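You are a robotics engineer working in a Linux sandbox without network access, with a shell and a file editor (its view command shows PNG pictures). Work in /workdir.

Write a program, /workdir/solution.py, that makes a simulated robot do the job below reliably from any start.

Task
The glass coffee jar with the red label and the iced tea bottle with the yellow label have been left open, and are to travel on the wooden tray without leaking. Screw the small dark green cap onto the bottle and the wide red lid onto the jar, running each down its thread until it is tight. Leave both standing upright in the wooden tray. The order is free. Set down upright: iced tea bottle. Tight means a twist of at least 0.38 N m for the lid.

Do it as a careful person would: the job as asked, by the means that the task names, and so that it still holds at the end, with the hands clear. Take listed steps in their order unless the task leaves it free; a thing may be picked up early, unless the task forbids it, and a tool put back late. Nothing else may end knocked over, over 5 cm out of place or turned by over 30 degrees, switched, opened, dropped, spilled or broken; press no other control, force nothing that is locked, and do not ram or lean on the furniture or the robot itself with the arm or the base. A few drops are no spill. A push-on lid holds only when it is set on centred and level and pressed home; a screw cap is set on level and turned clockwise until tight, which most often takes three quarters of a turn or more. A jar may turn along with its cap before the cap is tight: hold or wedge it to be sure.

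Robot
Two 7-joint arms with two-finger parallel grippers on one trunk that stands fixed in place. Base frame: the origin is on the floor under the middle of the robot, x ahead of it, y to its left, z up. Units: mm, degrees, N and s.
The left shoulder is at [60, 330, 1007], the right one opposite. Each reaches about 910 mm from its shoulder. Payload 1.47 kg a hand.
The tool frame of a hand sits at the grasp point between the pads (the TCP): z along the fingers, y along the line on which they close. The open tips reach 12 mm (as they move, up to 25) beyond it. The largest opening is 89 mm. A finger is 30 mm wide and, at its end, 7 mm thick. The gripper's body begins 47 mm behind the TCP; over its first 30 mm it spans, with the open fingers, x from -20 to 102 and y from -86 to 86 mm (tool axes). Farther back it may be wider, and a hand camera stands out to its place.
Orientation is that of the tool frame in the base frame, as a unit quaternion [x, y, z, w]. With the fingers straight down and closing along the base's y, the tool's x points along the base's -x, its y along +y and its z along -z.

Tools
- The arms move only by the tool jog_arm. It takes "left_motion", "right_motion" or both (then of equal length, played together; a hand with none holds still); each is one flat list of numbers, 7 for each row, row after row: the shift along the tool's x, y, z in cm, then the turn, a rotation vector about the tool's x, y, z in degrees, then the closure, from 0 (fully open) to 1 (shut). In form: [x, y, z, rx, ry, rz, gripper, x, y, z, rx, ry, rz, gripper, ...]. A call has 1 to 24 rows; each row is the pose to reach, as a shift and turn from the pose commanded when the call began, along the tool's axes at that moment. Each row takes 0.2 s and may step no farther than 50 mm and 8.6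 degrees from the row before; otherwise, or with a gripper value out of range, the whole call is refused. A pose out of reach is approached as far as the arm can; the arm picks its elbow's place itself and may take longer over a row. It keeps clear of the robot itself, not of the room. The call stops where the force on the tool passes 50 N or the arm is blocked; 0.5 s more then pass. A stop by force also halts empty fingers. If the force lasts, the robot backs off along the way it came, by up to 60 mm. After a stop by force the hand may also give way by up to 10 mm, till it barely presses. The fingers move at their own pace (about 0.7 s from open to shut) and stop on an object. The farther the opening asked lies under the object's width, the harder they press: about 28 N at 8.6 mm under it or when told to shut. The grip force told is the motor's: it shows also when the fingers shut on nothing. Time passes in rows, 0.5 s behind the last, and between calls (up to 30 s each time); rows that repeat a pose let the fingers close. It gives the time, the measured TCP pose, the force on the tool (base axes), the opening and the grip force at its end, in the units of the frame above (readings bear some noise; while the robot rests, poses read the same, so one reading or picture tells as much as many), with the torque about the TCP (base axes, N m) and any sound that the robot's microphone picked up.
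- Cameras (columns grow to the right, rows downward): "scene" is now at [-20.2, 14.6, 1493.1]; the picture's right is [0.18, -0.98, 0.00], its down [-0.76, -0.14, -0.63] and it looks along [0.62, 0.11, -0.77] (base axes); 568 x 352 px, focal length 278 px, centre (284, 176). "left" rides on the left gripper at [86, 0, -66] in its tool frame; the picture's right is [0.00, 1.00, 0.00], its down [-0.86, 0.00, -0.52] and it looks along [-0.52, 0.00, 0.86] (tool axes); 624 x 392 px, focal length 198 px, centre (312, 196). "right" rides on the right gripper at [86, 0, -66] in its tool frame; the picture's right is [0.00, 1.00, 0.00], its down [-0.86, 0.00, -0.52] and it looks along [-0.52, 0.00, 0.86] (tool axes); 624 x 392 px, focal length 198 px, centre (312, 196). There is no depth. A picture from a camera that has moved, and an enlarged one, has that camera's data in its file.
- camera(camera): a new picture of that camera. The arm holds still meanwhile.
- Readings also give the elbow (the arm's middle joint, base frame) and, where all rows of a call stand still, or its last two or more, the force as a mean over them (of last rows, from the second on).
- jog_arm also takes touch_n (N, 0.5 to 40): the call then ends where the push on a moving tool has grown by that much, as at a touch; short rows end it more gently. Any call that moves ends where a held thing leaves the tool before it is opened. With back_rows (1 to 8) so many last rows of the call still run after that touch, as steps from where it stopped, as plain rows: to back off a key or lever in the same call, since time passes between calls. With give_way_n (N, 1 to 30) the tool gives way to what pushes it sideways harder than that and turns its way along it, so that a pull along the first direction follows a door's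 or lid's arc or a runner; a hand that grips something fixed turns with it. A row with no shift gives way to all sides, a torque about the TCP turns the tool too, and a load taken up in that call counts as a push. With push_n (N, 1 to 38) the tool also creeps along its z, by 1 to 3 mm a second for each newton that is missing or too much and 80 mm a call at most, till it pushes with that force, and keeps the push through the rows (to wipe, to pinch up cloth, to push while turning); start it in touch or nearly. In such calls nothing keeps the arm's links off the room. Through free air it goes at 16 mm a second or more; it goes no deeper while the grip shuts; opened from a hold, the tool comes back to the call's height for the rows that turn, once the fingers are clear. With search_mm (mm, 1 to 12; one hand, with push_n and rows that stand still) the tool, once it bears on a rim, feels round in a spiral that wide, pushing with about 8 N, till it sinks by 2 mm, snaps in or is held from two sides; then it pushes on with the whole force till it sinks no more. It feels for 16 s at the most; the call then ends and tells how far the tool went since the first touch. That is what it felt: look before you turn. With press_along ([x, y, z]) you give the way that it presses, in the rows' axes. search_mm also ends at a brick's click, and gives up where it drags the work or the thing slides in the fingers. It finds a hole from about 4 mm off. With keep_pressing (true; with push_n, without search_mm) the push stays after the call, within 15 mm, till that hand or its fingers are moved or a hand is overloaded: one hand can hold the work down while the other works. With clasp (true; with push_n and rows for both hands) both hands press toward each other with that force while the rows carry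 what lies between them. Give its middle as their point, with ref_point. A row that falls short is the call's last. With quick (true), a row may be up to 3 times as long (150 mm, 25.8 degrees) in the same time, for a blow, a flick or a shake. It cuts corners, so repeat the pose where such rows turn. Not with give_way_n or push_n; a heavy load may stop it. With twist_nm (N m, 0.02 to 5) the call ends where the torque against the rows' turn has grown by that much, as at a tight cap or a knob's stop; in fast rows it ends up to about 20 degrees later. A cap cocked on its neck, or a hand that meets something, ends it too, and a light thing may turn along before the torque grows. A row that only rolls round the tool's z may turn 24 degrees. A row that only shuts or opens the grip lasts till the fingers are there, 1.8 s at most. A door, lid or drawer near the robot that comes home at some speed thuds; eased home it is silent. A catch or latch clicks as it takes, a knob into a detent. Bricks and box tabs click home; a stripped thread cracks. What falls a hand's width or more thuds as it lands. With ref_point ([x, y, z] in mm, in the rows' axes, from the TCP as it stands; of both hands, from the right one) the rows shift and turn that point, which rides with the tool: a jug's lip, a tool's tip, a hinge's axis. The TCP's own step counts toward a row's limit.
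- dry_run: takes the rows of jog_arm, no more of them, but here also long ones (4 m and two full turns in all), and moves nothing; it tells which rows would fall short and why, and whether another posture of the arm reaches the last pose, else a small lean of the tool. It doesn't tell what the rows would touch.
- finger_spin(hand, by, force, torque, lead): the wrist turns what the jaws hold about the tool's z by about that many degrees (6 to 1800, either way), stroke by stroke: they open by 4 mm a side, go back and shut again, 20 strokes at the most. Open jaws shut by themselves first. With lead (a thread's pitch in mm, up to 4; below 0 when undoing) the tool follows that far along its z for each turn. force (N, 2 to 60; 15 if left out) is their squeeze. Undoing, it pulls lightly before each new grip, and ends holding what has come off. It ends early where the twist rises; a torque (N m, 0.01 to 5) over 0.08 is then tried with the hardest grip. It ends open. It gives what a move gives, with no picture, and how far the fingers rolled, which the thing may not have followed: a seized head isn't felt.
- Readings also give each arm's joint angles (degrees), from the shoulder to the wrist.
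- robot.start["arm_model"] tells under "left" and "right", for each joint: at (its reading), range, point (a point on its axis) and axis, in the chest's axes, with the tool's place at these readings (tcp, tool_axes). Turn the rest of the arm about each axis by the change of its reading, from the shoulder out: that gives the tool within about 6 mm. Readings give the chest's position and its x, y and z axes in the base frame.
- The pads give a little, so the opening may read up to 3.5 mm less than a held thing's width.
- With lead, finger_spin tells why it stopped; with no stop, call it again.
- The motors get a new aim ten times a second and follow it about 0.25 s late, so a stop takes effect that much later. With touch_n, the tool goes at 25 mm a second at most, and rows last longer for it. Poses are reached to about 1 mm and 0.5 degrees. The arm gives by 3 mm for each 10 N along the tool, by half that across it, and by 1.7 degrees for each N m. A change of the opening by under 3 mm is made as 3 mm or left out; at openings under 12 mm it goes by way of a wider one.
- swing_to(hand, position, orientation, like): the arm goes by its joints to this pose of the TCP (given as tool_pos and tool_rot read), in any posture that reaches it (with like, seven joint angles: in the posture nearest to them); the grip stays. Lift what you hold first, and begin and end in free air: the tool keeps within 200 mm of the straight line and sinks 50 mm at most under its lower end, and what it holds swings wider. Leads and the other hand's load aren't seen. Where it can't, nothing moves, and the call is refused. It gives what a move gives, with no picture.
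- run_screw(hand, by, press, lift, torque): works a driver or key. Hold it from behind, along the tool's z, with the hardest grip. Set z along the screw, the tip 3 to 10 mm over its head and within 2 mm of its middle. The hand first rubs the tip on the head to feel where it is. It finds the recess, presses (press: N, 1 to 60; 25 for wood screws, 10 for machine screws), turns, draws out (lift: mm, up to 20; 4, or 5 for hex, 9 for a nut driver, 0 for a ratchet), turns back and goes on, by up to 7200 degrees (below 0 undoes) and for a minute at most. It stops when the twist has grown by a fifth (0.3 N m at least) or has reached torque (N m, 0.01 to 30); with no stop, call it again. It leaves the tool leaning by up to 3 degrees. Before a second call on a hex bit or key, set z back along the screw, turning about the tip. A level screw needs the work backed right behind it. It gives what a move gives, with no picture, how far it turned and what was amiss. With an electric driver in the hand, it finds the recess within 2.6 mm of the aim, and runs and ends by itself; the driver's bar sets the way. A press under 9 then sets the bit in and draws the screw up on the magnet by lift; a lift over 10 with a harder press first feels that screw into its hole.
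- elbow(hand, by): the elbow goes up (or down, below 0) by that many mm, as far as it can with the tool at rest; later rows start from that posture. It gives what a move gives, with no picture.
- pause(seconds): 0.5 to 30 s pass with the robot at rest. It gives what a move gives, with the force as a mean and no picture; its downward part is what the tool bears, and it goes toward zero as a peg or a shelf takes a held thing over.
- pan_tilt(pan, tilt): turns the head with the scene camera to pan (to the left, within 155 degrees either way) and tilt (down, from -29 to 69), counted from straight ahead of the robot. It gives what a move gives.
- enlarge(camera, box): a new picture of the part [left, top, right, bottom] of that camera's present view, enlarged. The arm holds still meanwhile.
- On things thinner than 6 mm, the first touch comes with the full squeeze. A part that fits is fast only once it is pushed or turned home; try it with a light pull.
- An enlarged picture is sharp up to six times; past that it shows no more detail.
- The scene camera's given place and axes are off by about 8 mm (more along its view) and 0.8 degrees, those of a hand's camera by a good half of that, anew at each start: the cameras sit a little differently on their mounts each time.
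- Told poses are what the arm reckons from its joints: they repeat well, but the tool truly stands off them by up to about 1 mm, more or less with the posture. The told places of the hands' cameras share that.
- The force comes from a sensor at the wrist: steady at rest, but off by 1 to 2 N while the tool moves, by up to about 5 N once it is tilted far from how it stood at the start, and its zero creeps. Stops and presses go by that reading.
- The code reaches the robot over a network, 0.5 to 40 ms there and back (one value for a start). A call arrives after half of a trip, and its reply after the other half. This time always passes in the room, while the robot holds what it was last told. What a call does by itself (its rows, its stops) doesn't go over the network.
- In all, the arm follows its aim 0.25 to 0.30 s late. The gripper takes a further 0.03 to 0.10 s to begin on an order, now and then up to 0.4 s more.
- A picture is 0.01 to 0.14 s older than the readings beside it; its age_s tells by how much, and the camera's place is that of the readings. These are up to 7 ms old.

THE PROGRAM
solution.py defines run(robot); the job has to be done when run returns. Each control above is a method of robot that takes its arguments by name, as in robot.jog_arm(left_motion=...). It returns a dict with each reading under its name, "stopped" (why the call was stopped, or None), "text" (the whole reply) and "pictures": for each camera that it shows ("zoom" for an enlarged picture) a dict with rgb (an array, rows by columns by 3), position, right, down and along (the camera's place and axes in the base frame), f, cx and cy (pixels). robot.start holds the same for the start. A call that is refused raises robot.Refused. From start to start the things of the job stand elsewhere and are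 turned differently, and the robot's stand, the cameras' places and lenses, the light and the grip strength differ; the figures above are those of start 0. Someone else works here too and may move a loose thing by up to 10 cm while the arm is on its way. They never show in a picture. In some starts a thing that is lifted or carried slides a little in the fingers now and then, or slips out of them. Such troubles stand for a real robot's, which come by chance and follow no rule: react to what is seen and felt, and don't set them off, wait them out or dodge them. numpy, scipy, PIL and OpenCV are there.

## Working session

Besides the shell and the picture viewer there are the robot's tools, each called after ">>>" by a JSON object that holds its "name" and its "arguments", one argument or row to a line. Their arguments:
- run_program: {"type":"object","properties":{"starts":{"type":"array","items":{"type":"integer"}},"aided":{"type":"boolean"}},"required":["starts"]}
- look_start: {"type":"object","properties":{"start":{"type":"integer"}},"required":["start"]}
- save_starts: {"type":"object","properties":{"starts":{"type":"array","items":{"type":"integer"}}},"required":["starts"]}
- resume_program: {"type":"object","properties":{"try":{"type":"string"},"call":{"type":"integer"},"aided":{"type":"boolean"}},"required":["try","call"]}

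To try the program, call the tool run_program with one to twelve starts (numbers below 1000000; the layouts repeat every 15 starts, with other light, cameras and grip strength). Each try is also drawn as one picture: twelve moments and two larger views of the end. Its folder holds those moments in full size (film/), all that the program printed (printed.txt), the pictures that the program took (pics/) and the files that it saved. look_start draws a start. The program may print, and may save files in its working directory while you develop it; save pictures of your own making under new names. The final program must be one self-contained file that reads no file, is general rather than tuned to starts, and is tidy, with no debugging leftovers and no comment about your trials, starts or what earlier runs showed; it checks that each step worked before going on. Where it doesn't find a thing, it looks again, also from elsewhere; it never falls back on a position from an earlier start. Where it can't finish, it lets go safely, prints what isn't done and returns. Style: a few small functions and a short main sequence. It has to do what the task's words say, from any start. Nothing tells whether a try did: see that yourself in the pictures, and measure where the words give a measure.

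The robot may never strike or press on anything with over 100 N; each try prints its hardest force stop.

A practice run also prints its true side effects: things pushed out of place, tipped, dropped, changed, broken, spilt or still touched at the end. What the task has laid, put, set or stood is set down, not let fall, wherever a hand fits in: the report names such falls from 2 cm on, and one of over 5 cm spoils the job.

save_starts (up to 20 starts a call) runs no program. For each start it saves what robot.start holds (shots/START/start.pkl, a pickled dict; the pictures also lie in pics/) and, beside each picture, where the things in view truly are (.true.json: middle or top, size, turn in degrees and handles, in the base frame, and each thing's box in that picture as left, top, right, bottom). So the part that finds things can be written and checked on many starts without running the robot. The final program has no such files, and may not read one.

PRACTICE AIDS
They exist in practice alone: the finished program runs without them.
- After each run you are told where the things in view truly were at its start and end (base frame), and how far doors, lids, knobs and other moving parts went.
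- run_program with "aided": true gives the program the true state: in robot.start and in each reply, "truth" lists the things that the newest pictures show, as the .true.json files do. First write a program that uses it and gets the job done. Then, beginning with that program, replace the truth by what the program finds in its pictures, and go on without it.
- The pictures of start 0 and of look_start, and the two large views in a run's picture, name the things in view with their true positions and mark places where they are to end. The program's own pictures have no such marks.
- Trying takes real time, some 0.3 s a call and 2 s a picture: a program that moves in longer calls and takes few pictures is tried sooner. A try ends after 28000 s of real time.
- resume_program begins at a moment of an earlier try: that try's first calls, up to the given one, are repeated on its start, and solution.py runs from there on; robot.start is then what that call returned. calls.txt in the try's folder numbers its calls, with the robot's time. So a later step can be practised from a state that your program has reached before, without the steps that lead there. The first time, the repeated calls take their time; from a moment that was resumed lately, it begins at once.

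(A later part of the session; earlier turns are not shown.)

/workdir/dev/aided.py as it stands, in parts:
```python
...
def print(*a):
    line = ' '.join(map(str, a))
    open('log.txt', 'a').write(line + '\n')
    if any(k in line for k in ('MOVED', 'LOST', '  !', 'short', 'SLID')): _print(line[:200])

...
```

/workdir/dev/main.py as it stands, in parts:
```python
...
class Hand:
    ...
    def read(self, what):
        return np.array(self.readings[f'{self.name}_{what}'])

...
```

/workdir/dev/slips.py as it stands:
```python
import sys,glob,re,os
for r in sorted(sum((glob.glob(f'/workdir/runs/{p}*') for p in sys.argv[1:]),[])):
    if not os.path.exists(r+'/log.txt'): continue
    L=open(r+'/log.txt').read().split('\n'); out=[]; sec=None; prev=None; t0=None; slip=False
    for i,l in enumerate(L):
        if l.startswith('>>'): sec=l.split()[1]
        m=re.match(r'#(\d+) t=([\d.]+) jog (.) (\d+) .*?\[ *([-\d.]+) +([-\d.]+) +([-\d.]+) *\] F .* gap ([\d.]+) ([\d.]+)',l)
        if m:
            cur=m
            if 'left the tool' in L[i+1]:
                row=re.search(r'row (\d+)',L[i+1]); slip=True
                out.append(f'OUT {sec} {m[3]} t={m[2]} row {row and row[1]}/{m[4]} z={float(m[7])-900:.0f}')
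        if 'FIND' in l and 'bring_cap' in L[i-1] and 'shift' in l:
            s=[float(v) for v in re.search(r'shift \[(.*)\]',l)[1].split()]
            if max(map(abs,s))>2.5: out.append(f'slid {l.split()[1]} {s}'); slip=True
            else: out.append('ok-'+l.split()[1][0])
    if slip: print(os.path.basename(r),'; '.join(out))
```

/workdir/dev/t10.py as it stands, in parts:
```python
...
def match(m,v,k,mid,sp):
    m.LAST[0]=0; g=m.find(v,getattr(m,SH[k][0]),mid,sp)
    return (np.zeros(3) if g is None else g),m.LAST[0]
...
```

View /workdir/runs/024_start122/film.png

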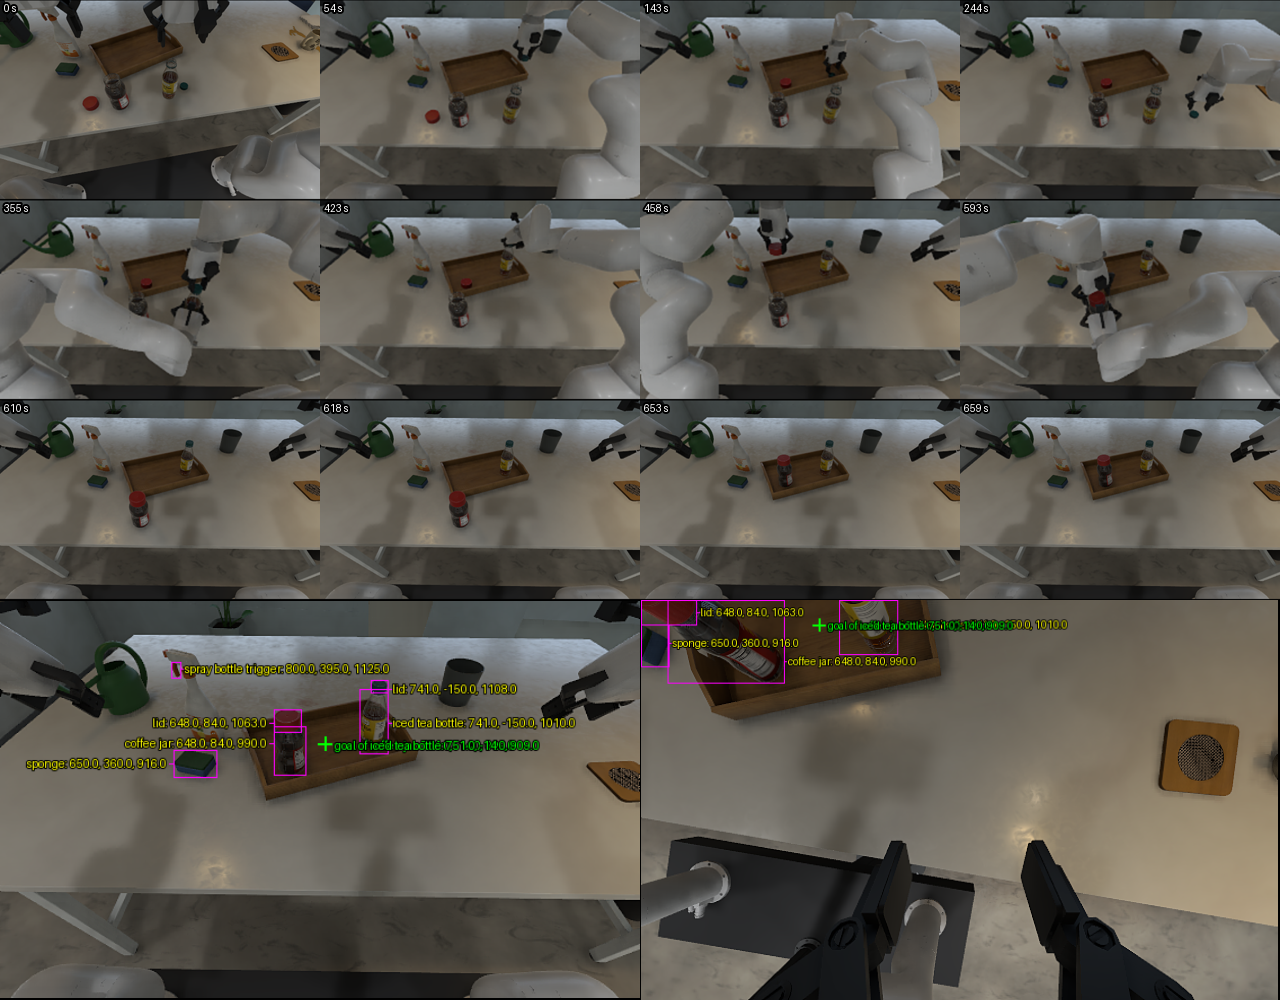

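```bash
cd /workdir && sed -n '86,116p' runs/024_start122/log.txt | cut -c1-150; grep -n -A22 '>> pick_cap' runs/024_start122/log.txt | tail -24 | cut -c1-140
```

```text
>> pick_cap
#67 picture d014 scene survey
   TRAY (array([750., -20., 909.]), 111)
!! fooled tray [50.9 80.2  0. ]
#68 picture d015 scene survey
   FIND green cap [ 722.5 -197.9  900. ] q=0.44  
#69 picture d016 scene obstacles
   FIND iced tea bottle [ 395.5 -138.7  900. ] q=0.71  
   FIND coffee jar [387.7  95.4 900. ] q=0.38  
#70 t=129.8 jog r 1  [ 399.8 -379.9 1250. ] F [-0.8  0.   0.5] T -0.01 gap 64.4 0.0  q [3, -41, -10, 115, 2, 77, -16] 
#71 t=132.2 jog r 8  [ 617.2 -219.  1168.4] F [ 0.4  0.7 -0.7] T -0.01 gap 64.4 0.1  q [12, 29, -2, 43, 1, 108, -20] 
#72 picture d017 right approach_cap
   FIND green cap [ 717.1 -189.6  900. ] q=0.46  shift [-5.4  8.3  0. ]
#73 t=133.1 jog r 1  [ 614.7 -211.7 1170.6] F [-0.4 -0.1 -0.1] T 0.0 gap 64.4 0.0  q [13, 30, -2, 41, 1, 109, -20] 
#74 t=142.7 jog r 23 {'touch_n': 6} [ 717.4 -188.3  971.6] F [0.3 0.3 0. ] T -0.01 gap 64.4 0.0  q [13, 46, -1, 50, 1, 84, -20] 
#75 picture d018 right approach_cap
   FIND green cap [ 709.8 -193.6  900. ] q=0.31  shift [-7.2 -4.   0. ]
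#76 t=143.6 jog r 1  [ 709.9 -194.1  959.9] F [-0.4  0.1  0.1] T -0.01 gap 64.4 0.0  q [13, 43, -2, 56, 1, 81, -20] 
#77 t=145.5 jog r 4 {'touch_n': 6} [ 710.3 -193.8  929.4] F [-1.5 -0.5  3.5] T 0.03 gap 64.7 1.0  q [13, 42, -1, 62, 1, 75, -20] 
#78 t=146.3 jog r 1  [ 710.1 -193.5  929.3] F [-0.2 -1.2  5.8] T 0.03 gap 65.3 1.7  q [13, 42, -1, 62, 1, 75, -20] 
#79 t=147.1 jog r 1  [ 710.1 -193.5  929.1] F [-1.7 -0.3  9.7] T 0.0 gap 65.7 2.1  q [13, 42, -1, 62, 1, 75, -20] 
#80 t=148.7 jog r 1  [ 710.7 -193.4  928.9] F [ 0.6 -0.4  9.9] T -0.02 gap 64.7 0.0  q [13, 43, -1, 62, 1, 76, -20] 
#81 t=149.5 jog r 1  [ 710.3 -193.1  929.6] F [-0.9  0.4 13.6] T -0.02 gap 62.4 4.7  q [13, 43, -1, 62, 1, 75, -20] 
#82 t=151.9 jog r 1  [ 710.7 -192.2  933.7] F [-1.8  0.  18.8] T 0.0 gap 40.3 26.7  q [13, 42, -1, 62, 1, 75, -20] 
>> right_cap
#83 t=154.7 jog r 7  [ 616.6 -211.9 1154.1] F [-0.2  0.2 -0.1] T 0.0 gap 40.3 26.7  q [12, 28, -1, 48, 0, 105, -20] 
#84 t=158.4 jog r 12  [ 429.5 -358.6 1156.1] F [-0.4  0.4 -0.3] T -0.01 gap 40.3 27.0  q [5, -18, -7, 104, -2, 94, -33] 
>> put_back
#85 t=159.6 jog r 3  [ 429.5 -360.8 1156.8] F [-0.4 -0.1 -0.3] T 0.0 gap 40.3 26.3  q [7, -19, -9, 104, -3, 94, -52] 
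#86 t=164.4 jog r 21 {'touch_n': 3} [ 430.  -360.2 1094.2] F [-0.8  0.1 -0.1] T 0.0 gap 40.3 26.9  q [9, -21, -12, 116, -4, 84, -51] 
#87 t=169.0 jog r 20 {'touch_n': 3} [ 429.6 -360.3 1035.2] F [-0.7 -0.2 -0.1] T -0.01 gap 40.3 27.6  q [9, -22, -12, 127, -5, 74, -50] 
--
354:>> pick_cap
355-#268 picture d049 scene survey
356-   TRAY (array([745., -20., 909.]), 111)
357-#269 picture d050 scene survey
358-   FIND red lid [640.1  81.3 900. ] q=0.52  
359-#270 picture d051 scene obstacles
360-   FIND green cap [ 749.3 -159.2 1096. ] q=0.59  
361-   FIND green cap [ 749.3 -159.2 1096. ] q=0.59  
362-   FIND coffee jar [387.7  95.4 900. ] q=0.38  
363-#271 t=435.9 jog l 1  [ 400.3  379.8 1249.9] F [-0.2  0.9 -0.4] T -0.06 gap 88.8 0.1  q [3, -41, -10, 115, 2, 77, -16] 
364-#272 t=438.6 jog l 9  [ 580.5  106.1 1170.1] F [-0.1  0.4  0.2] T -0.01 gap 88.8 0.1  q [18, 30, 10, 43, -5, 108, 2] 
365-#273 picture d052 left approach_cap
366-   FIND red lid [634.5  77.9 909. ] q=0.41  shift [-5.6 -3.4  0. ]
367-#274 t=439.5 jog l 1  [ 580.   102.4 1169.7] F [ 0.   0.5 -0.1] T -0.01 gap 88.8 0.0  q [19, 30, 10, 42, -5, 108, 2] 
368-#275 t=448.1 jog l 20 {'touch_n': 6} [634.1  78.  978.3] F [-0.1  0.6 -0.2] T -0.01 gap 88.8 0.1  q [17, 32, 10, 71, -5, 77, 3] 
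369-#276 picture d053 left approach_cap
370-   FIND red lid [633.4  78.9 909. ] q=0.31  shift [-1.  1.  0.]
371-#277 t=449.1 jog l 1  [633.4  79.  970. ] F [-0.2  0.5  0.1] T -0.01 gap 88.8 0.1  q [17, 32, 10, 73, -5, 76, 3] 
372-#278 t=449.9 jog l 1  [633.3  79.1 968.2] F [-0.4  0.6  0.2] T -0.01 gap 88.8 0.1  q [17, 32, 10, 73, -5, 76, 3] 
373-#279 t=450.7 jog l 1  [633.1  78.3 969.3] F [-0.1  0.4 -0.2] T -0.01 gap 88.8 0.0  q [17, 32, 10, 73, -5, 75, 3] 
374-#280 t=451.5 jog l 1  [634.3  79.3 969. ] F [-0.1  0.3  0. ] T -0.01 gap 88.8 0.1  q [17, 32, 9, 73, -5, 75, 3] 
375-#281 t=453.6 jog l 4 {'touch_n': 6} [633.1  78.8 931.4] F [ 0.1  0.5 -0.1] T -0.01 gap 88.8 0.0  q [17, 33, 10, 78, -5, 70, 3] 
376-#282 t=454.4 jog l 1  [633.1  78.7 931.4] F [-0.1  0.5  0.1] T 0.0 gap 88.8 0.0  q [17, 33, 9, 78, -6, 70, 4] 
```

```bash
cd /workdir && cat dev/main.py dev/wrap.py > solution.py && awk 'length>100 {print FILENAME": "FNR": "length}' dev/main.py
```

```text
dev/main.py: 196: 102
dev/main.py: 255: 101
dev/main.py: 337: 103
dev/main.py: 381: 103
dev/main.py: 591: 102
dev/main.py: 592: 104
dev/main.py: 659: 105
dev/main.py: 769: 101
```

>>> {"name": "run_program", "arguments": {
  "starts": [139,140,141,142,143,144,145,146,147,148,149,150]
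}}

```text
start 139: the program ran to its end; ended at 408 s after 286 calls; force stops 0; side effects: none; picture: runs/025_start139/film.png
truly, at the start (base frame, mm): iced tea bottle middle [463.0, -23.0, 1001.0], turned -148.0 degrees; coffee jar middle [549.0, 164.0, 981.0], turned -111.0 degrees; tray top [806.0, 38.0, 909.0], turned -93.0 degrees; lid middle [490.0, -220.0, 907.0], turned -90.0 degrees; lid middle [452.0, 220.0, 913.0], turned -90.0 degrees
truly, at the end (base frame, mm): iced tea bottle middle [745.0, -86.0, 1010.0], turned -164.0 degrees; coffee jar middle [749.0, 175.0, 990.0], turned -107.0 degrees; tray top [806.0, 38.0, 909.0], turned -93.0 degrees; lid middle [749.0, 175.0, 1063.0], turned -79.0 degrees; sponge middle [700.0, 360.0, 916.0]
truly, parts that move: spray bottle trigger turns from 0 (shut) to 20 (open) degrees: -0 at the start, -0 to -0 on the way, -0 at the end
iced tea bottle: tight, in the tray
coffee jar: tight, in the tray

start 140: the program ran to its end; ended at 415 s after 286 calls; force stops 0; side effects: none; picture: runs/025_start140/film.png
truly, at the start (base frame, mm): iced tea bottle middle [557.0, -110.0, 1001.0], turned -147.0 degrees; coffee jar middle [529.0, 20.0, 981.0], turned -174.0 degrees; tray top [817.0, -90.0, 909.0], turned -91.0 degrees; lid middle [440.0, -270.0, 907.0], turned -90.0 degrees; lid middle [543.0, 170.0, 913.0], turned -90.0 degrees; sponge middle [650.0, 310.0, 916.0]
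truly, at the end (base frame, mm): iced tea bottle middle [759.0, -220.0, 1010.0], turned -162.0 degrees; coffee jar middle [755.0, 47.0, 990.0], turned -164.0 degrees; tray top [817.0, -90.0, 909.0], turned -91.0 degrees; lid middle [759.0, -220.0, 1108.0], turned 19.0 degrees; sponge middle [650.0, 310.0, 916.0]
truly, parts that move: spray bottle trigger turns from 0 (shut) to 20 (open) degrees: -0 at the start, -0 to -0 on the way, -0 at the end
iced tea bottle: tight, in the tray
coffee jar: tight, in the tray

start 141: the program ran to its end; ended at 991 s after 703 calls; force stops 0; side effects: none; picture: runs/025_start141/film.png
truly, at the start (base frame, mm): iced tea bottle middle [528.0, -80.0, 1001.0], turned 95.0 degrees; coffee jar middle [541.0, 41.0, 981.0], turned -170.0 degrees; tray top [798.0, 0.0, 909.0], turned -90.0 degrees; lid middle [440.0, -220.0, 907.0], turned -90.0 degrees; lid middle [478.0, 220.0, 913.0], turned -90.0 degrees
truly, at the end (base frame, mm): iced tea bottle middle [734.0, -129.0, 1010.0], turned 81.0 degrees; coffee jar middle [541.0, 41.0, 981.0], turned -172.0 degrees; tray top [798.0, 0.0, 909.0], turned -90.0 degrees; sponge middle [650.0, 360.0, 916.0]; lid middle [734.0, -129.0, 1108.0], turned 33.0 degrees
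truly, parts that move: spray bottle trigger turns from 0 (shut) to 20 (open) degrees: -0 at the start, -0 to -0 on the way, -0 at the end
left arm: stopped in row 8 (left hand): the held thing left the tool; the commanded pose is now the measured one; trying again
coffee jar: the red lid is not on the coffee jar
coffee jar: the left hand met something
coffee jar: the left hand met something
coffee jar: the left hand met something
coffee jar: the left hand met something
coffee jar: the left hand met something
coffee jar: the left hand met something
coffee jar: the left hand met something
coffee jar: the left hand met something
coffee jar: the left hand met something
coffee jar: the left hand met something
coffee jar: the left hand met something
coffee jar: the left hand met something
coffee jar: the left hand met something
coffee jar: the left hand met something
coffee jar: the left hand met something
coffee jar: the left hand met something
coffee jar: the left hand met something
coffee jar: the left hand met something
coffee jar: the left hand met something
coffee jar: the left hand met something
coffee jar: the left hand met something
coffee jar: the left hand met something
coffee jar: the left hand met something
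coffee jar: the left hand met something
coffee jar: the left hand met something
coffee jar: the left hand met something
coffee jar: the left hand met something
coffee jar: the left hand met something
coffee jar: the left hand met something
coffee jar: the left hand met something
coffee jar: the left hand met something
iced tea bottle: tight, in the tray
coffee jar: NOT closed tight, NOT in the tray

start 142: the program ran to its end; ended at 424 s after 294 calls; force stops 0; side effects: none; picture: runs/025_start142/film.png
truly, at the start (base frame, mm): iced tea bottle middle [433.0, -85.0, 1001.0], turned 45.0 degrees; coffee jar middle [431.0, 145.0, 981.0], turned -3.0 degrees; tray top [793.0, -4.0, 909.0], turned 180.0 degrees; lid middle [440.0, -220.0, 907.0], turned -90.0 degrees; lid middle [440.0, 266.0, 913.0], turned -90.0 degrees
truly, at the end (base frame, mm): iced tea bottle middle [661.0, -66.0, 1010.0], turned 34.0 degrees; coffee jar middle [669.0, 56.0, 990.0], turned 0.0 degrees; tray top [793.0, -4.0, 909.0], turned 180.0 degrees; sponge middle [650.0, 360.0, 916.0]; lid middle [661.0, -66.0, 1108.0], turned 57.0 degrees
truly, parts that move: spray bottle trigger turns from 0 (shut) to 20 (open) degrees: -0 at the start, -0 to -0 on the way, -0 at the end
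iced tea bottle: tight, in the tray
coffee jar: tight, in the tray

start 143: the program ran to its end; ended at 455 s after 316 calls; force stops 0; side effects: none; picture: runs/025_start143/film.png
truly, at the start (base frame, mm): iced tea bottle middle [528.0, -81.0, 1001.0], turned -159.0 degrees; coffee jar middle [440.0, 151.0, 981.0], turned -141.0 degrees; tray top [760.0, 41.0, 909.0], turned -90.0 degrees; lid middle [440.0, -220.0, 907.0], turned -90.0 degrees
truly, at the end (base frame, mm): iced tea bottle middle [701.0, -89.0, 1010.0], turned -168.0 degrees; coffee jar middle [695.0, 176.0, 990.0], turned -131.0 degrees; tray top [760.0, 41.0, 909.0], turned -90.0 degrees; lid middle [695.0, 176.0, 1063.0], turned -31.0 degrees; sponge middle [650.0, 360.0, 916.0]; lid middle [701.0, -89.0, 1108.0], turned 14.0 degrees
truly, parts that move: spray bottle trigger turns from 0 (shut) to 20 (open) degrees: -0 at the start, -0 to -0 on the way, -0 at the end
coffee jar: the red lid does not seat
iced tea bottle: tight, in the tray
coffee jar: tight, in the tray

start 144: the program ran to its end; ended at 413 s after 290 calls; force stops 0; side effects: none; picture: runs/025_start144/film.png
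truly, at the start (base frame, mm): iced tea bottle middle [370.0, -149.0, 1001.0], turned 47.0 degrees; coffee jar middle [443.0, -20.0, 981.0], turned 115.0 degrees; tray top [760.0, -92.0, 909.0], turned -90.0 degrees; lid middle [440.0, -270.0, 907.0], turned -90.0 degrees; lid middle [440.0, 128.0, 913.0], turned -90.0 degrees
truly, at the end (base frame, mm): iced tea bottle middle [695.0, -216.0, 1010.0], turned 27.0 degrees; coffee jar middle [695.0, 36.0, 990.0], turned 125.0 degrees; tray top [760.0, -92.0, 909.0], turned -90.0 degrees; lid middle [695.0, -216.0, 1108.0], turned -1.0 degrees; sponge middle [650.0, 310.0, 916.0]
truly, parts that move: spray bottle trigger turns from 0 (shut) to 20 (open) degrees: -0 at the start, -0 to -0 on the way, -0 at the end
iced tea bottle: tight, in the tray
coffee jar: tight, in the tray

start 145: the program ran to its end; ended at 419 s after 285 calls; force stops 0; side effects: none; picture: runs/025_start145/film.png
truly, at the start (base frame, mm): iced tea bottle middle [479.0, -190.0, 1001.0], turned -16.0 degrees; coffee jar middle [463.0, 72.0, 981.0], turned -157.0 degrees; tray top [806.0, -114.0, 909.0], turned 19.0 degrees; lid middle [452.0, 170.0, 913.0], turned -90.0 degrees; lid middle [390.0, -270.0, 907.0], turned -90.0 degrees; sponge middle [600.0, 310.0, 916.0]
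truly, at the end (base frame, mm): iced tea bottle middle [704.0, -207.0, 1010.0], turned -25.0 degrees; coffee jar middle [730.0, -74.0, 990.0], turned -155.0 degrees; lid middle [704.0, -207.0, 1108.0], turned 149.0 degrees; sponge middle [600.0, 310.0, 916.0]
truly, parts that move: spray bottle trigger turns from 0 (shut) to 20 (open) degrees: -0 at the start, -0 to -0 on the way, -0 at the end
iced tea bottle: tight, in the tray
coffee jar: tight, in the tray

start 146: the program ran to its end; ended at 484 s after 333 calls; force stops 0; side effects: none; picture: runs/025_start146/film.png
truly, at the start (base frame, mm): iced tea bottle middle [414.0, -124.0, 1001.0], turned 57.0 degrees; coffee jar middle [384.0, 34.0, 981.0], turned -19.0 degrees; tray top [736.0, -43.0, 909.0], turned -83.0 degrees; lid middle [454.0, 170.0, 913.0], turned -90.0 degrees; lid middle [390.0, -270.0, 907.0], turned -90.0 degrees
truly, at the end (base frame, mm): iced tea bottle middle [692.0, -180.0, 1010.0], turned 41.0 degrees; coffee jar middle [661.0, 82.0, 990.0], turned -2.0 degrees; tray top [736.0, -43.0, 909.0], turned -83.0 degrees; lid middle [692.0, -180.0, 1108.0], turned -2.0 degrees; sponge middle [600.0, 310.0, 916.0]; lid middle [661.0, 82.0, 1063.0], turned 41.0 degrees
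truly, parts that move: spray bottle trigger turns from 0 (shut) to 20 (open) degrees: -0 at the start, -0 to -0 on the way, -0 at the end
coffee jar: the coffee jar did not come along
coffee jar: the coffee jar did not come along
iced tea bottle: tight, in the tray
coffee jar: tight, in the tray

start 147: the program ran to its end; ended at 970 s after 591 calls; force stops 0; side effects: none; picture: runs/025_start147/film.png
truly, at the start (base frame, mm): iced tea bottle middle [408.0, -42.0, 1001.0], turned -116.0 degrees; coffee jar middle [525.0, 193.0, 981.0], turned -3.0 degrees; tray top [743.0, 92.0, 909.0], turned -92.0 degrees; lid middle [397.0, 270.0, 913.0], turned -90.0 degrees; lid middle [440.0, -170.0, 907.0], turned -90.0 degrees
truly, at the end (base frame, mm): iced tea bottle middle [681.0, -42.0, 1010.0], turned -134.0 degrees; coffee jar middle [689.0, 227.0, 990.0], turned 5.0 degrees; tray top [743.0, 92.0, 909.0], turned -92.0 degrees; lid middle [689.0, 227.0, 1063.0], turned 49.0 degrees; spray bottle trigger middle [789.0, 445.0, 1125.0], turned to -0.0 degrees (shut 0.0, open 20.0); sponge middle [650.0, 410.0, 916.0]
truly, parts that move: spray bottle trigger turns from 0 (shut) to 20 (open) degrees: -0 at the start, -0 to -0 on the way, -0 at the end
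the iced tea bottle is not where it was; trying again
the iced tea bottle is not where it was; trying again
iced tea bottle: the iced tea bottle is not where it was
the iced tea bottle is not where it was; trying again
the iced tea bottle is not where it was; trying again
iced tea bottle: the iced tea bottle is not where it was
the iced tea bottle is not where it was; trying again
the iced tea bottle is not where it was; trying again
iced tea bottle: the iced tea bottle is not where it was
the iced tea bottle is not where it was; trying again
the iced tea bottle is not where it was; trying again
iced tea bottle: the iced tea bottle is not where it was
the iced tea bottle is not where it was; trying again
the iced tea bottle is not where it was; trying again
iced tea bottle: the iced tea bottle is not where it was
iced tea bottle: tight, in the tray
coffee jar: tight, in the tray

start 148: the program ran to its end; ended at 461 s after 323 calls; force stops 0; side effects: coffee jar tipped; picture: runs/025_start148/film.png
truly, at the start (base frame, mm): iced tea bottle middle [459.0, -60.0, 1001.0], turned -84.0 degrees; coffee jar middle [571.0, 132.0, 981.0], turned -119.0 degrees; tray top [823.0, 50.0, 909.0], turned -90.0 degrees; lid middle [440.0, -170.0, 907.0], turned -90.0 degrees; lid middle [503.0, 270.0, 913.0], turned -90.0 degrees
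truly, at the end (base frame, mm): iced tea bottle middle [761.0, -75.0, 1010.0], turned -100.0 degrees; coffee jar middle [502.0, -209.0, 40.0], turned -68.0 degrees; tray top [824.0, 49.0, 909.0], turned -90.0 degrees; sponge middle [650.0, 410.0, 916.0]
truly, parts that move: spray bottle trigger turns from 0 (shut) to 20 (open) degrees: -0 at the start, -0 to -0 on the way, -0 at the end
coffee jar: left arm: stopped in row 3 (left hand): the held thing left the tool; the commanded pose is now the measured one
the coffee jar is nowhere to be seen
the coffee jar is nowhere to be seen
iced tea bottle: tight, in the tray
coffee jar: tight, NOT in the tray

start 149: the program ran to its end; ended at 402 s after 272 calls; force stops 0; side effects: none; picture: runs/025_start149/film.png
truly, at the start (base frame, mm): iced tea bottle middle [372.0, -60.0, 1001.0], turned -165.0 degrees; coffee jar middle [420.0, 77.0, 981.0], turned -67.0 degrees; tray top [734.0, 25.0, 909.0], turned 3.0 degrees; lid middle [382.0, 220.0, 913.0], turned -90.0 degrees; lid middle [440.0, -220.0, 907.0], turned -90.0 degrees
truly, at the end (base frame, mm): iced tea bottle middle [610.0, -36.0, 1010.0], turned -178.0 degrees; coffee jar middle [605.0, 75.0, 990.0], turned -57.0 degrees; tray top [734.0, 25.0, 909.0], turned 3.0 degrees; spray bottle trigger middle [774.0, 395.0, 1125.0], turned to -0.0 degrees (shut 0.0, open 20.0); lid middle [605.0, 75.0, 1063.0], turned 17.0 degrees; sponge middle [650.0, 360.0, 916.0]; lid middle [610.0, -36.0, 1108.0], turned -5.0 degrees; spray bottle middle [762.0, 360.0, 1035.0], turned -110.0 degrees
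truly, parts that move: spray bottle trigger turns from 0 (shut) to 20 (open) degrees: -0 at the start, -0 to -0 on the way, -0 at the end
iced tea bottle: tight, in the tray
coffee jar: tight, in the tray

start 150: the program ran to its end; ended at 415 s after 288 calls; force stops 0; side effects: none; picture: runs/025_start150/film.png
truly, at the start (base frame, mm): iced tea bottle middle [549.0, -119.0, 1001.0], turned 117.0 degrees; coffee jar middle [544.0, 20.0, 981.0], turned 59.0 degrees; tray top [780.0, -50.0, 909.0], turned -90.0 degrees; lid middle [490.0, -270.0, 907.0], turned -90.0 degrees; lid middle [460.0, 170.0, 913.0], turned -90.0 degrees
truly, at the end (base frame, mm): iced tea bottle middle [724.0, -178.0, 1010.0], turned 106.0 degrees; coffee jar middle [720.0, 81.0, 990.0], turned 68.0 degrees; tray top [780.0, -50.0, 909.0], turned -90.0 degrees; lid middle [724.0, -178.0, 1108.0], turned 58.0 degrees
truly, parts that move: spray bottle trigger turns from 0 (shut) to 20 (open) degrees: -0 at the start, -0 to -0 on the way, -0 at the end
iced tea bottle: tight, in the tray
coffee jar: tight, in the tray
```

```bash
cd /workdir; grep -n -E '>>|!!|FIND red|STOP' runs/025_start141/log.txt | cut -c1-170 | sed -n '/pick_cap/,$p' | awk '/FIND red/{f=1} f' | head -40; ls runs/025_start141/*.pkl | sed -n '22,40p' | xargs -n1 basename | tr '\n' ' '
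```

```text
194:   FIND red lid [455.5 215.8 900. ] q=0.67  
202:   FIND red lid [477.1 221.1 900. ] q=0.51  shift [21.6  5.3  0. ]
206:   FIND red lid [477.8 220.7 900. ] q=0.53  shift [ 0.7 -0.4  0. ]
215:>> hold_vessel
240:>> bring_cap
241:#190 t=280.5 jog l 10  [ 525.4  127.9 1168.9] F [ 0.2 -0.6 -0.4] T 0.0 gap 0.0 22.5  q [16, 10, 9, 71, -2, 99, 58] STOP
242:!! bring_cap Trouble('left arm: stopped in row 8 (left hand): the held thing left the tool; the commanded pose is now the measured one')
243:>> bring_cap
247:   FIND red lid None q=0.00 REJECTED 
248:!! bring_cap Trouble('the red lid is not on the coffee jar')
249:>> clear_up
259:>> pick_cap
263:   FIND red lid [547.3  83.3 900. ] q=0.05 REJECTED 
266:   FIND red lid [606.5  71.9 900. ] q=0.41  
276:   FIND red lid [608.2  69.8 909. ] q=0.36  shift [ 1.7 -2.1  0. ]
278:#214 t=315.3 jog l 20 {'touch_n': 6} [ 591.3   78.8 1075.3] F [-0.2  0.3  1.3] T -0.01 gap 88.7 0.3  q [26, 24, 0, 68, 0, 88, -60] STOP
279:!! pick_cap Trouble('the left hand met something')
280:>> clear_up
285:>> pick_cap
289:   FIND red lid [562.4  68.3 900. ] q=0.07 REJECTED 
292:   FIND red lid [606.7  72.  900. ] q=0.41  
302:   FIND red lid [608.7  70.3 909. ] q=0.38  shift [ 2.  -1.8  0. ]
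304:#230 t=336.7 jog l 20 {'touch_n': 6} [ 590.7   78.9 1074.7] F [0.1 0.3 0.9] T 0.0 gap 88.7 0.4  q [25, 25, 1, 66, 0, 90, -60] STOP
305:!! pick_cap Trouble('the left hand met something')
306:>> clear_up
311:>> pick_cap
315:   FIND red lid None q=0.00 REJECTED 
318:   FIND red lid [606.2  72.4 900. ] q=0.40  
328:   FIND red lid [608.8  70.9 909. ] q=0.39  shift [ 2.6 -1.5  0. ]
330:#246 t=357.8 jog l 20 {'touch_n': 6} [ 591.3   79.6 1075.3] F [0.1 0.7 0.9] T -0.01 gap 88.7 0.2  q [25, 24, 0, 68, 0, 88, -60] STOP
331:!! pick_cap Trouble('the left hand met something')
332:>> clear_up
337:>> pick_cap
341:   FIND red lid [544.7  80.6 900. ] q=0.06 REJECTED 
344:   FIND red lid [607.1  71.2 900. ] q=0.41  
354:   FIND red lid [608.5  70.4 909. ] q=0.37  shift [ 1.4 -0.8  0. ]
356:#262 t=378.9 jog l 20 {'touch_n': 6} [ 590.6   78.9 1075.3] F [-0.3  0.6  1.1] T 0.0 gap 88.7 0.1  q [26, 24, 0, 68, 0, 88, -60] STOP
357:!! pick_cap Trouble('the left hand met something')
358:>> clear_up
363:>> pick_cap
d022_survey.pkl d023_survey.pkl d024_survey.pkl d025_survey.pkl d026_obstacles.pkl d027_approach_cap.pkl d028_approach_cap.pkl d029_survey.pkl d030_obstacles.pkl d031_hold_vessel.pkl d032_hold_vessel.pkl d033_hold_vessel.pkl d034_bring_cap.pkl d035_survey.pkl d036_survey.pkl d037_survey.pkl d038_obstacles.pkl d039_approach_cap.pkl d040_survey.pkl 
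```

View /workdir/runs/025_start141/film.png

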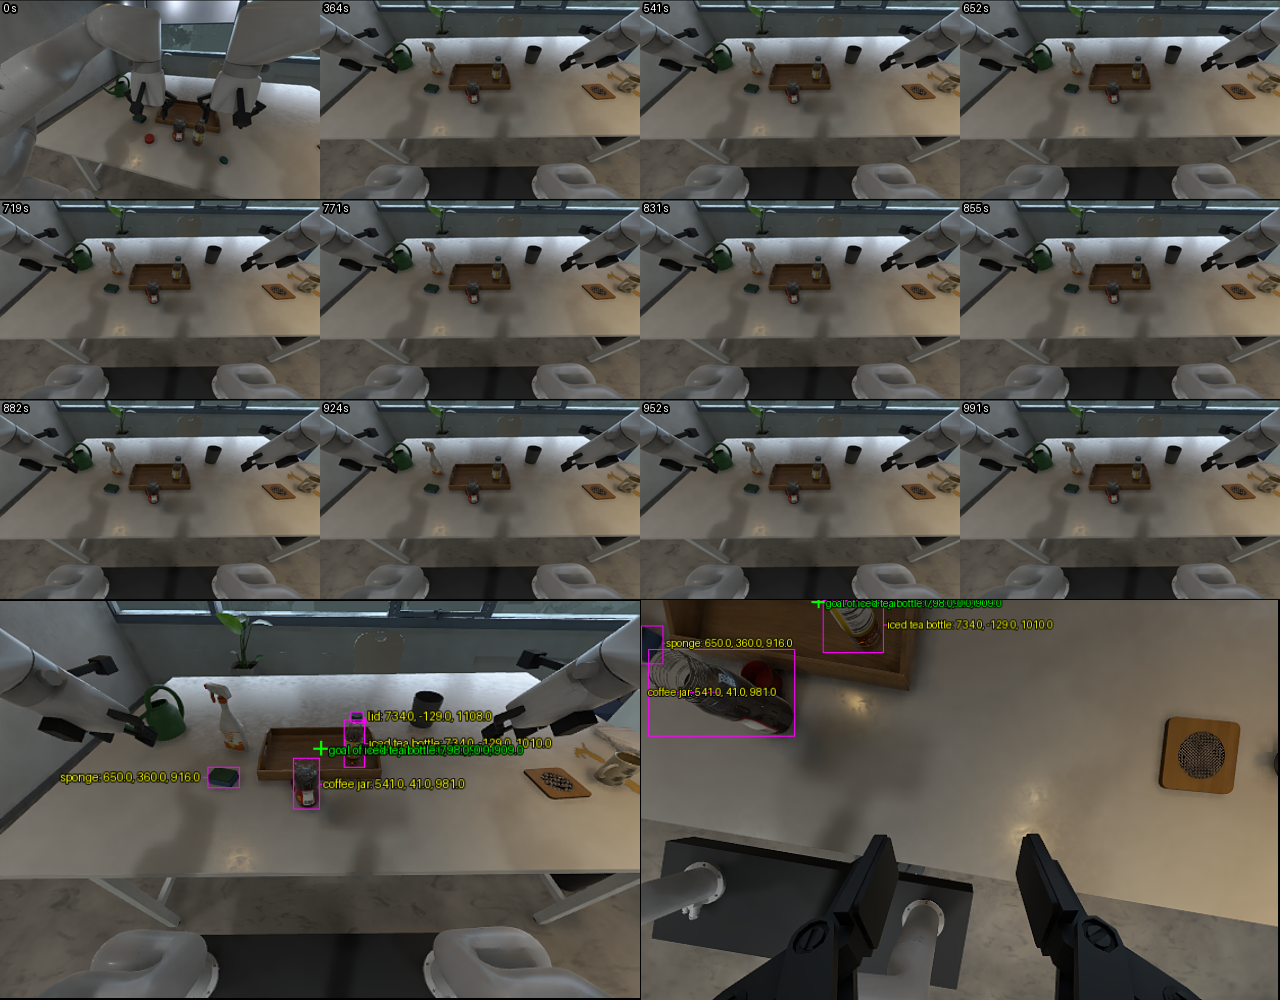

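```bash
cd /workdir && for s in 148 146; do echo == $s; grep -n -A14 '>> take_vessel' runs/025_start$s/log.txt | grep -v -E 'picture' | cut -c1-150 | tail -n +13 | head -60; done; python3 dev/slips.py 025; ls runs/025_start148/film
```

```text
== 148
--
326:>> take_vessel
327-#266 t=396.4 jog l 1  [ 400.   380.1 1250. ] F [-0.1  0.4  0.3] T -0.03 gap 88.4 0.0  q [11, -43, -14, 115, -4, 77, -12] 
328-#267 t=398.6 jog l 8  [ 522.3  137.5 1167.4] F [-0.3  0.9  0.7] T -0.06 gap 88.4 0.0  q [20, -25, 2, 129, 2, 32, -2] 
330-   FIND red lid [ 568.9  131.1 1041. ] q=0.45  shift [-3.2 14.6  0. ]
331-#269 t=400.0 jog l 2  [ 517.8  150.6 1108.1] F [-0.2  0.4  0.6] T -0.03 gap 88.4 0.0  q [19, -26, 2, 140, 2, 22, -2] 
333-   FIND red lid [ 569.6  131.8 1041. ] q=0.49  shift [0.7 0.7 0. ]
334-#271 t=403.7 jog l 8 {'touch_n': 6} [ 566.2  133.  1057.6] F [-0.3  0.9  0.6] T -0.07 gap 88.4 0.2  q [19, -13, 3, 136, 2, 11, -2] 
335-#272 t=405.4 jog l 1  [ 566.2  133.3 1057.8] F [0.  0.9 0.5] T -0.07 gap 65.6 21.2  q [19, -13, 3, 136, 2, 11, -2] 
336-#273 t=406.1 jog l 1  [ 565.6  133.3 1070.3] F [-0.2  0.7 -5.5] T -0.04 gap 65.6 20.8  q [18, -14, 3, 135, 2, 14, -1] 
337->> bring_over
338-#274 t=407.6 jog l 3  [ 566.2  133.4 1136.5] F [-0.3  0.6  0.4] T -0.05 gap 0.0 16.9  q [18, -17, 3, 127, 2, 24, -2] STOP
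339-!! bring_over Trouble('left arm: stopped in row 3 (left hand): the held thing left the tool; the commanded pose is now the measured one')
340-!! carry Trouble('left arm: stopped in row 3 (left hand): the held thing left the tool; the commanded pose is now the measured one')
== 146
--
313:>> take_vessel
314-#253 t=379.0 jog l 1  [ 399.6  380.1 1249.9] F [0.2 0.2 0.2] T -0.05 gap 88.8 0.1  q [10, -42, -13, 115, -3, 77, -13] 
315-#254 t=381.4 jog l 9  [ 334.    62.9 1168.2] F [0.2 0.4 0.3] T -0.07 gap 88.8 0.0  q [30, -51, 10, 144, 16, 43, -12] 
317-   FIND red lid [ 384.3   34.6 1041. ] q=0.52  shift [11.1  9.2  0. ]
318-#256 t=382.5 jog l 2  [ 345.1   71.6 1107.4] F [0.1 0.6 0.3] T -0.07 gap 88.8 0.0  q [31, -52, 10, 154, 17, 33, -13] 
320-   FIND red lid [ 383.7   34.6 1041. ] q=0.54  shift [-0.6  0.   0. ]
321-#258 t=386.0 jog l 7 {'touch_n': 6} [ 380.2   36.7 1057.7] F [0.2 0.4 0.3] T -0.06 gap 88.8 0.1  q [32, -37, 12, 154, 19, 18, -14] 
322-#259 t=387.8 jog l 1  [ 380.4   37.1 1058.1] F [0.3 1.3 0.3] T -0.08 gap 65.6 23.0  q [32, -37, 12, 154, 19, 18, -14] 
323-#260 t=389.6 jog l 1  [ 380.3   37.3 1076.5] F [-0.7  1.2  2.5] T -0.07 gap 65.6 22.7  q [31, -38, 12, 152, 18, 21, -13] 
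324-#261 t=391.2 jog l 1  [ 380.8   36.5 1093.3] F [ 0.2  0.5 -4.8] T -0.07 gap 65.6 22.7  q [30, -39, 12, 149, 17, 25, -13] 
325-!! take_vessel Trouble('the coffee jar did not come along')
326-!! carry Trouble('the coffee jar did not come along')
327->> clear_up
--
346:>> take_vessel
347-#275 t=411.1 jog l 1  [ 400.2  379.7 1250.7] F [0.  0.2 0.1] T -0.05 gap 88.8 0.1  q [8, -42, -13, 115, -2, 77, -14] 
348-#276 t=414.3 jog l 9  [ 337.9   63.1 1166.8] F [0.2 0.6 0.2] T -0.08 gap 88.8 0.0  q [29, -51, 10, 144, 17, 42, -13] 
350-   FIND red lid [ 385.7   33.8 1041. ] q=0.52  shift [10.  9.  0.]
351-#278 t=415.4 jog l 2  [ 345.1   70.5 1108.6] F [0.1 0.7 0.2] T -0.08 gap 88.8 0.0  q [30, -52, 11, 154, 18, 33, -14] 
353-   FIND red lid [ 385.2   33.8 1041. ] q=0.55  shift [-0.4 -0.   0. ]
354-#280 t=419.1 jog l 8 {'touch_n': 6} [ 382.8   35.9 1058.1] F [0.1 0.5 0.3] T -0.06 gap 88.8 0.0  q [31, -36, 12, 154, 21, 17, -15] 
355-#281 t=420.8 jog l 1  [ 382.7   36.  1058.3] F [0.5 0.3 2.9] T -0.06 gap 65.6 23.2  q [31, -36, 12, 154, 21, 17, -15] 
356-#282 t=422.3 jog l 1  [ 382.8   36.3 1075.2] F [0.  1.5 2.1] T -0.06 gap 65.6 22.7  q [30, -38, 13, 152, 20, 21, -14] 
357-#283 t=423.2 jog l 1  [ 382.8   36.3 1092. ] F [ 0.   0.5 -5.1] T -0.06 gap 65.6 23.2  q [29, -38, 13, 149, 19, 25, -14] 
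358-!! take_vessel Trouble('the coffee jar did not come along')
359-!! carry Trouble('the coffee jar did not come along')
360->> clear_up
--
379:>> take_vessel
380-#297 t=444.1 jog l 1  [ 399.7  379.8 1249.9] F [0.  0.3 0.2] T -0.04 gap 88.8 0.0  q [7, -42, -12, 115, -1, 77, -14] 
381-#298 t=447.3 jog l 9  [ 334.9   65.7 1166.6] F [0.1 0.5 0.2] T -0.07 gap 88.8 0.2  q [28, -52, 11, 144, 18, 43, -13] 
383-   FIND red lid [ 384.4   35.6 1041. ] q=0.52  shift [9.9 8.9 0. ]
384-#300 t=448.5 jog l 2  [ 344.3   71.8 1107.9] F [0.1 0.5 0.2] T -0.05 gap 88.8 0.1  q [30, -52, 11, 154, 20, 34, -15] 
386-   FIND red lid [ 384.3   35.5 1041. ] q=0.54  shift [-0. -0.  0.]
387-#302 t=452.1 jog l 8 {'touch_n': 6} [ 382.2   38.1 1057.6] F [0.1 0.4 0.1] T -0.06 gap 88.8 0.1  q [31, -37, 13, 154, 22, 18, -16] 
388-#303 t=453.8 jog l 1  [ 381.8   38.1 1057.7] F [-0.5  0.4  0.1] T -0.07 gap 65.6 22.7  q [31, -37, 13, 154, 22, 18, -16] 
389-#304 t=455.4 jog l 1  [ 382.2   38.2 1072.9] F [ 0.   0.4 -5.2] T -0.06 gap 65.6 22.8  q [30, -38, 13, 152, 21, 21, -16] 
390->> bring_over
391-#305 t=456.6 jog l 3  [ 381.6   38.3 1133.9] F [ 0.1  0.6 -4.9] T -0.07 gap 65.6 22.5  q [27, -40, 13, 143, 18, 32, -13] 
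393-   TRAY (array([735., -40., 909.]), 96)
025_start139 slid green [-0.3, -0.4, -7.4]; slid red [-2.0, -0.7, 6.2]
025_start141 slid green [-0.4, -0.1, -5.8]; OUT bring_cap l t=280.5 row 8/10 z=269
025_start143 slid green [-0.5, -0.1, -6.9]; ok-r; slid red [-4.4, 0.7, -9.4]
025_start144 ok-g; slid red [0.7, 1.0, 4.8]
025_start146 ok-g; slid red [-0.6, -0.9, 6.3]
025_start147 slid green [-3.4, -1.1, -2.3]; ok-r
025_start148 ok-g; ok-r; OUT bring_over l t=407.6 row 3/3 z=236
00_0s.png
01_22s.png
02_67s.png
03_103s.png
04_146s.png
05_194s.png
06_230s.png
07_317s.png
08_371s.png
09_395s.png
10_436s.png
11_461s.png
```

View /workdir/runs/025_start148/film.png

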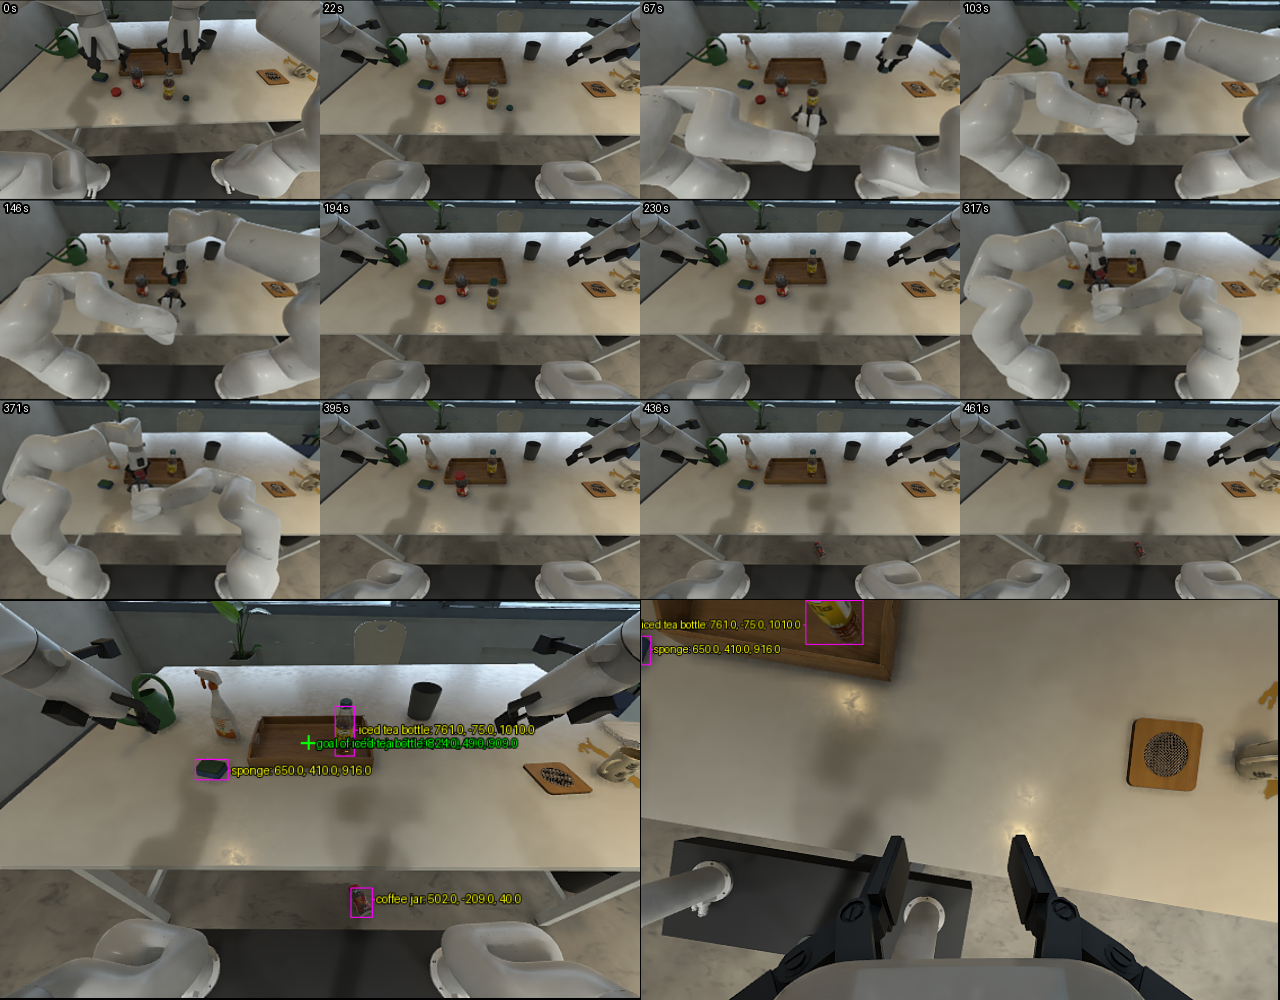

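```bash
cd /workdir && cat > dev/setdown.py <<'E'
import sys,glob,re,os
for r in sorted(sum((glob.glob(f'/workdir/runs/{p}*') for p in sys.argv[1:]),[])):
    if not os.path.exists(r+'/log.txt'): continue
    L=open(r+'/log.txt').read().split('\n'); out=[]; sec=None; z0=None; last=None; F=None
    for i,l in enumerate(L):
        if l.startswith('>>'):
            if sec in('bring_over','set_down') and last and l.split()[1]=='clear_up': out.append(last)
            sec=l.split()[1]
            if sec=='take_vessel': z0=None; last=None
        m=re.match(r'#(\d+) t=([\d.]+) jog (.) (\d+) (.*?)\[ *([-\d.]+) +([-\d.]+) +([-\d.]+) *\] F .* gap ([\d.]+) ([\d.]+)',l)
        if not m: continue
        if sec=='take_vessel' and z0 is None and float(m[10])>10: z0=float(m[8]); F=float(m[10])
        if sec in('bring_over','set_down') and 'touch_n' in m[5] and z0: last=f"{'J' if z0<1080 else 'B'}{m[3]} {float(m[8])-z0-9:+.1f} ({F:.0f}N)"
        if sec in('take_vessel','bring_over') and 'left the tool' in L[i+1]: out.append(f"{'J' if z0<1080 else 'B'} OUT ({F:.0f}N)")
    print(os.path.basename(r),'; '.join(out))
E
python3 dev/setdown.py 015 016 017 018 022 023 024 025
```

```text
015_start100 
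015_start101 
015_start102 J OUT (28N)
015_start103 
015_start104 
015_start105 
016_start100 Br +0.2 (28N)
016_start101 Br +0.4 (28N); Jl +0.0 (28N)
016_start103 Br +0.6 (28N); Jl +0.0 (28N)
016_start106 Br +0.0 (27N); Jl -0.1 (28N)
016_start107 Br +0.5 (27N); Jl -0.1 (26N)
016_start108 Br -0.1 (24N); Jl +0.5 (23N)
016_start109 Br +0.0 (21N); Jl -0.2 (21N)
016_start110 Br +0.2 (28N); Jl +0.1 (28N)
017_start111 Br -0.2 (28N); Jl +0.2 (28N)
017_start112 Br -0.2 (28N); Jl -0.1 (28N)
017_start113 Br +0.2 (28N); Jl +0.0 (28N)
017_start114 Br +0.1 (26N); Jl +0.1 (26N)
017_start115 Br +0.4 (28N); Jl +0.1 (28N)
017_start116 Br +0.1 (28N); Jl +0.2 (28N)
017_start117 Br +0.0 (28N); Jl +0.3 (28N)
017_start118 Br +0.0 (28N); Jl +0.2 (28N)
017_start119 Br +0.0 (28N); Jl +0.1 (28N)
017_start120 Br -0.1 (28N); Jl -0.1 (28N)
018_start121 Br +0.1 (28N); Jl +0.0 (28N)
018_start122 Br +0.3 (28N); Jl +0.3 (28N)
018_start123 Br +0.0 (28N); Jl -0.2 (28N)
018_start124 Br -0.1 (26N); Jl +0.2 (25N)
018_start125 Br +0.3 (28N); Jl +0.3 (28N)
018_start126 Br +0.3 (28N); Jl -0.1 (28N)
018_start127 Br +0.4 (28N)
018_start128 Br -0.1 (28N); Jl +0.0 (28N)
018_start129 Br +0.0 (22N); Jl +0.3 (21N)
018_start130 Br +0.0 (28N); Jl -0.1 (28N)
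018_start131 Br +0.2 (22N); Jl -0.1 (22N)
018_start132 Br +0.0 (28N); Jl +0.1 (28N)
022_start101 Br +0.4 (28N); J OUT (28N); Jl +0.0 (28N)
022_start102 Br +0.1 (28N); J OUT (28N)
022_start114 Br -0.1 (26N); Jl +0.2 (25N)
022_start121 Br +0.4 (28N); J OUT (28N); Jl +0.3 (28N)
022_start127 Br +0.2 (28N); Jl +0.4 (28N)
022_start129 Br +0.6 (22N); Jl +0.0 (22N)
022_start133 Br +0.4 (28N); Jl +0.2 (28N)
022_start134 Br +0.2 (28N); Jl +0.4 (27N)
022_start135 Br +0.2 (28N); Jl +0.2 (28N)
022_start136 Br +0.4 (28N); Jl +0.0 (28N)
022_start137 Br +0.2 (23N); Jl +0.2 (23N)
022_start138 Br -0.2 (24N); Jl +0.5 (24N)
023_start122 
023_start123 Br +0.6 (28N); Jl +0.1 (28N)
023_start124 Br +0.5 (26N); Jl +0.2 (26N)
023_start125 Br +0.1 (28N); Jl +0.1 (27N)
023_start135 Br +0.3 (28N); Jl -0.2 (28N)
023_start136 Jl +0.4 (28N)
024_start122 Br +0.4 (28N); Jl +0.1 (28N)
024_start125 Br +0.1 (28N); Jl +0.7 (27N)
024_start135 Br +0.4 (28N); Jl +0.0 (28N)
025_start139 Br +0.0 (28N); Jl +0.3 (28N)
025_start140 Br +0.0 (26N); Jl +0.2 (26N)
025_start141 Br +0.1 (28N)
025_start142 Br +0.3 (28N); Jl +0.0 (28N)
025_start143 Br -0.2 (28N); Jl -0.2 (28N)
025_start144 Br -0.5 (28N); Jl -0.2 (28N)
025_start145 Br +0.2 (24N); Jl -0.1 (25N)
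025_start146 Br +1.0 (23N); Jl +0.0 (23N)
025_start147 Br +0.5 (22N); Jl +0.5 (22N)
025_start148 Br +0.2 (21N); J OUT (21N)
025_start149 Br -0.3 (28N); Jl +0.0 (28N)
025_start150 Br +0.4 (28N); Jl +0.0 (28N)
```

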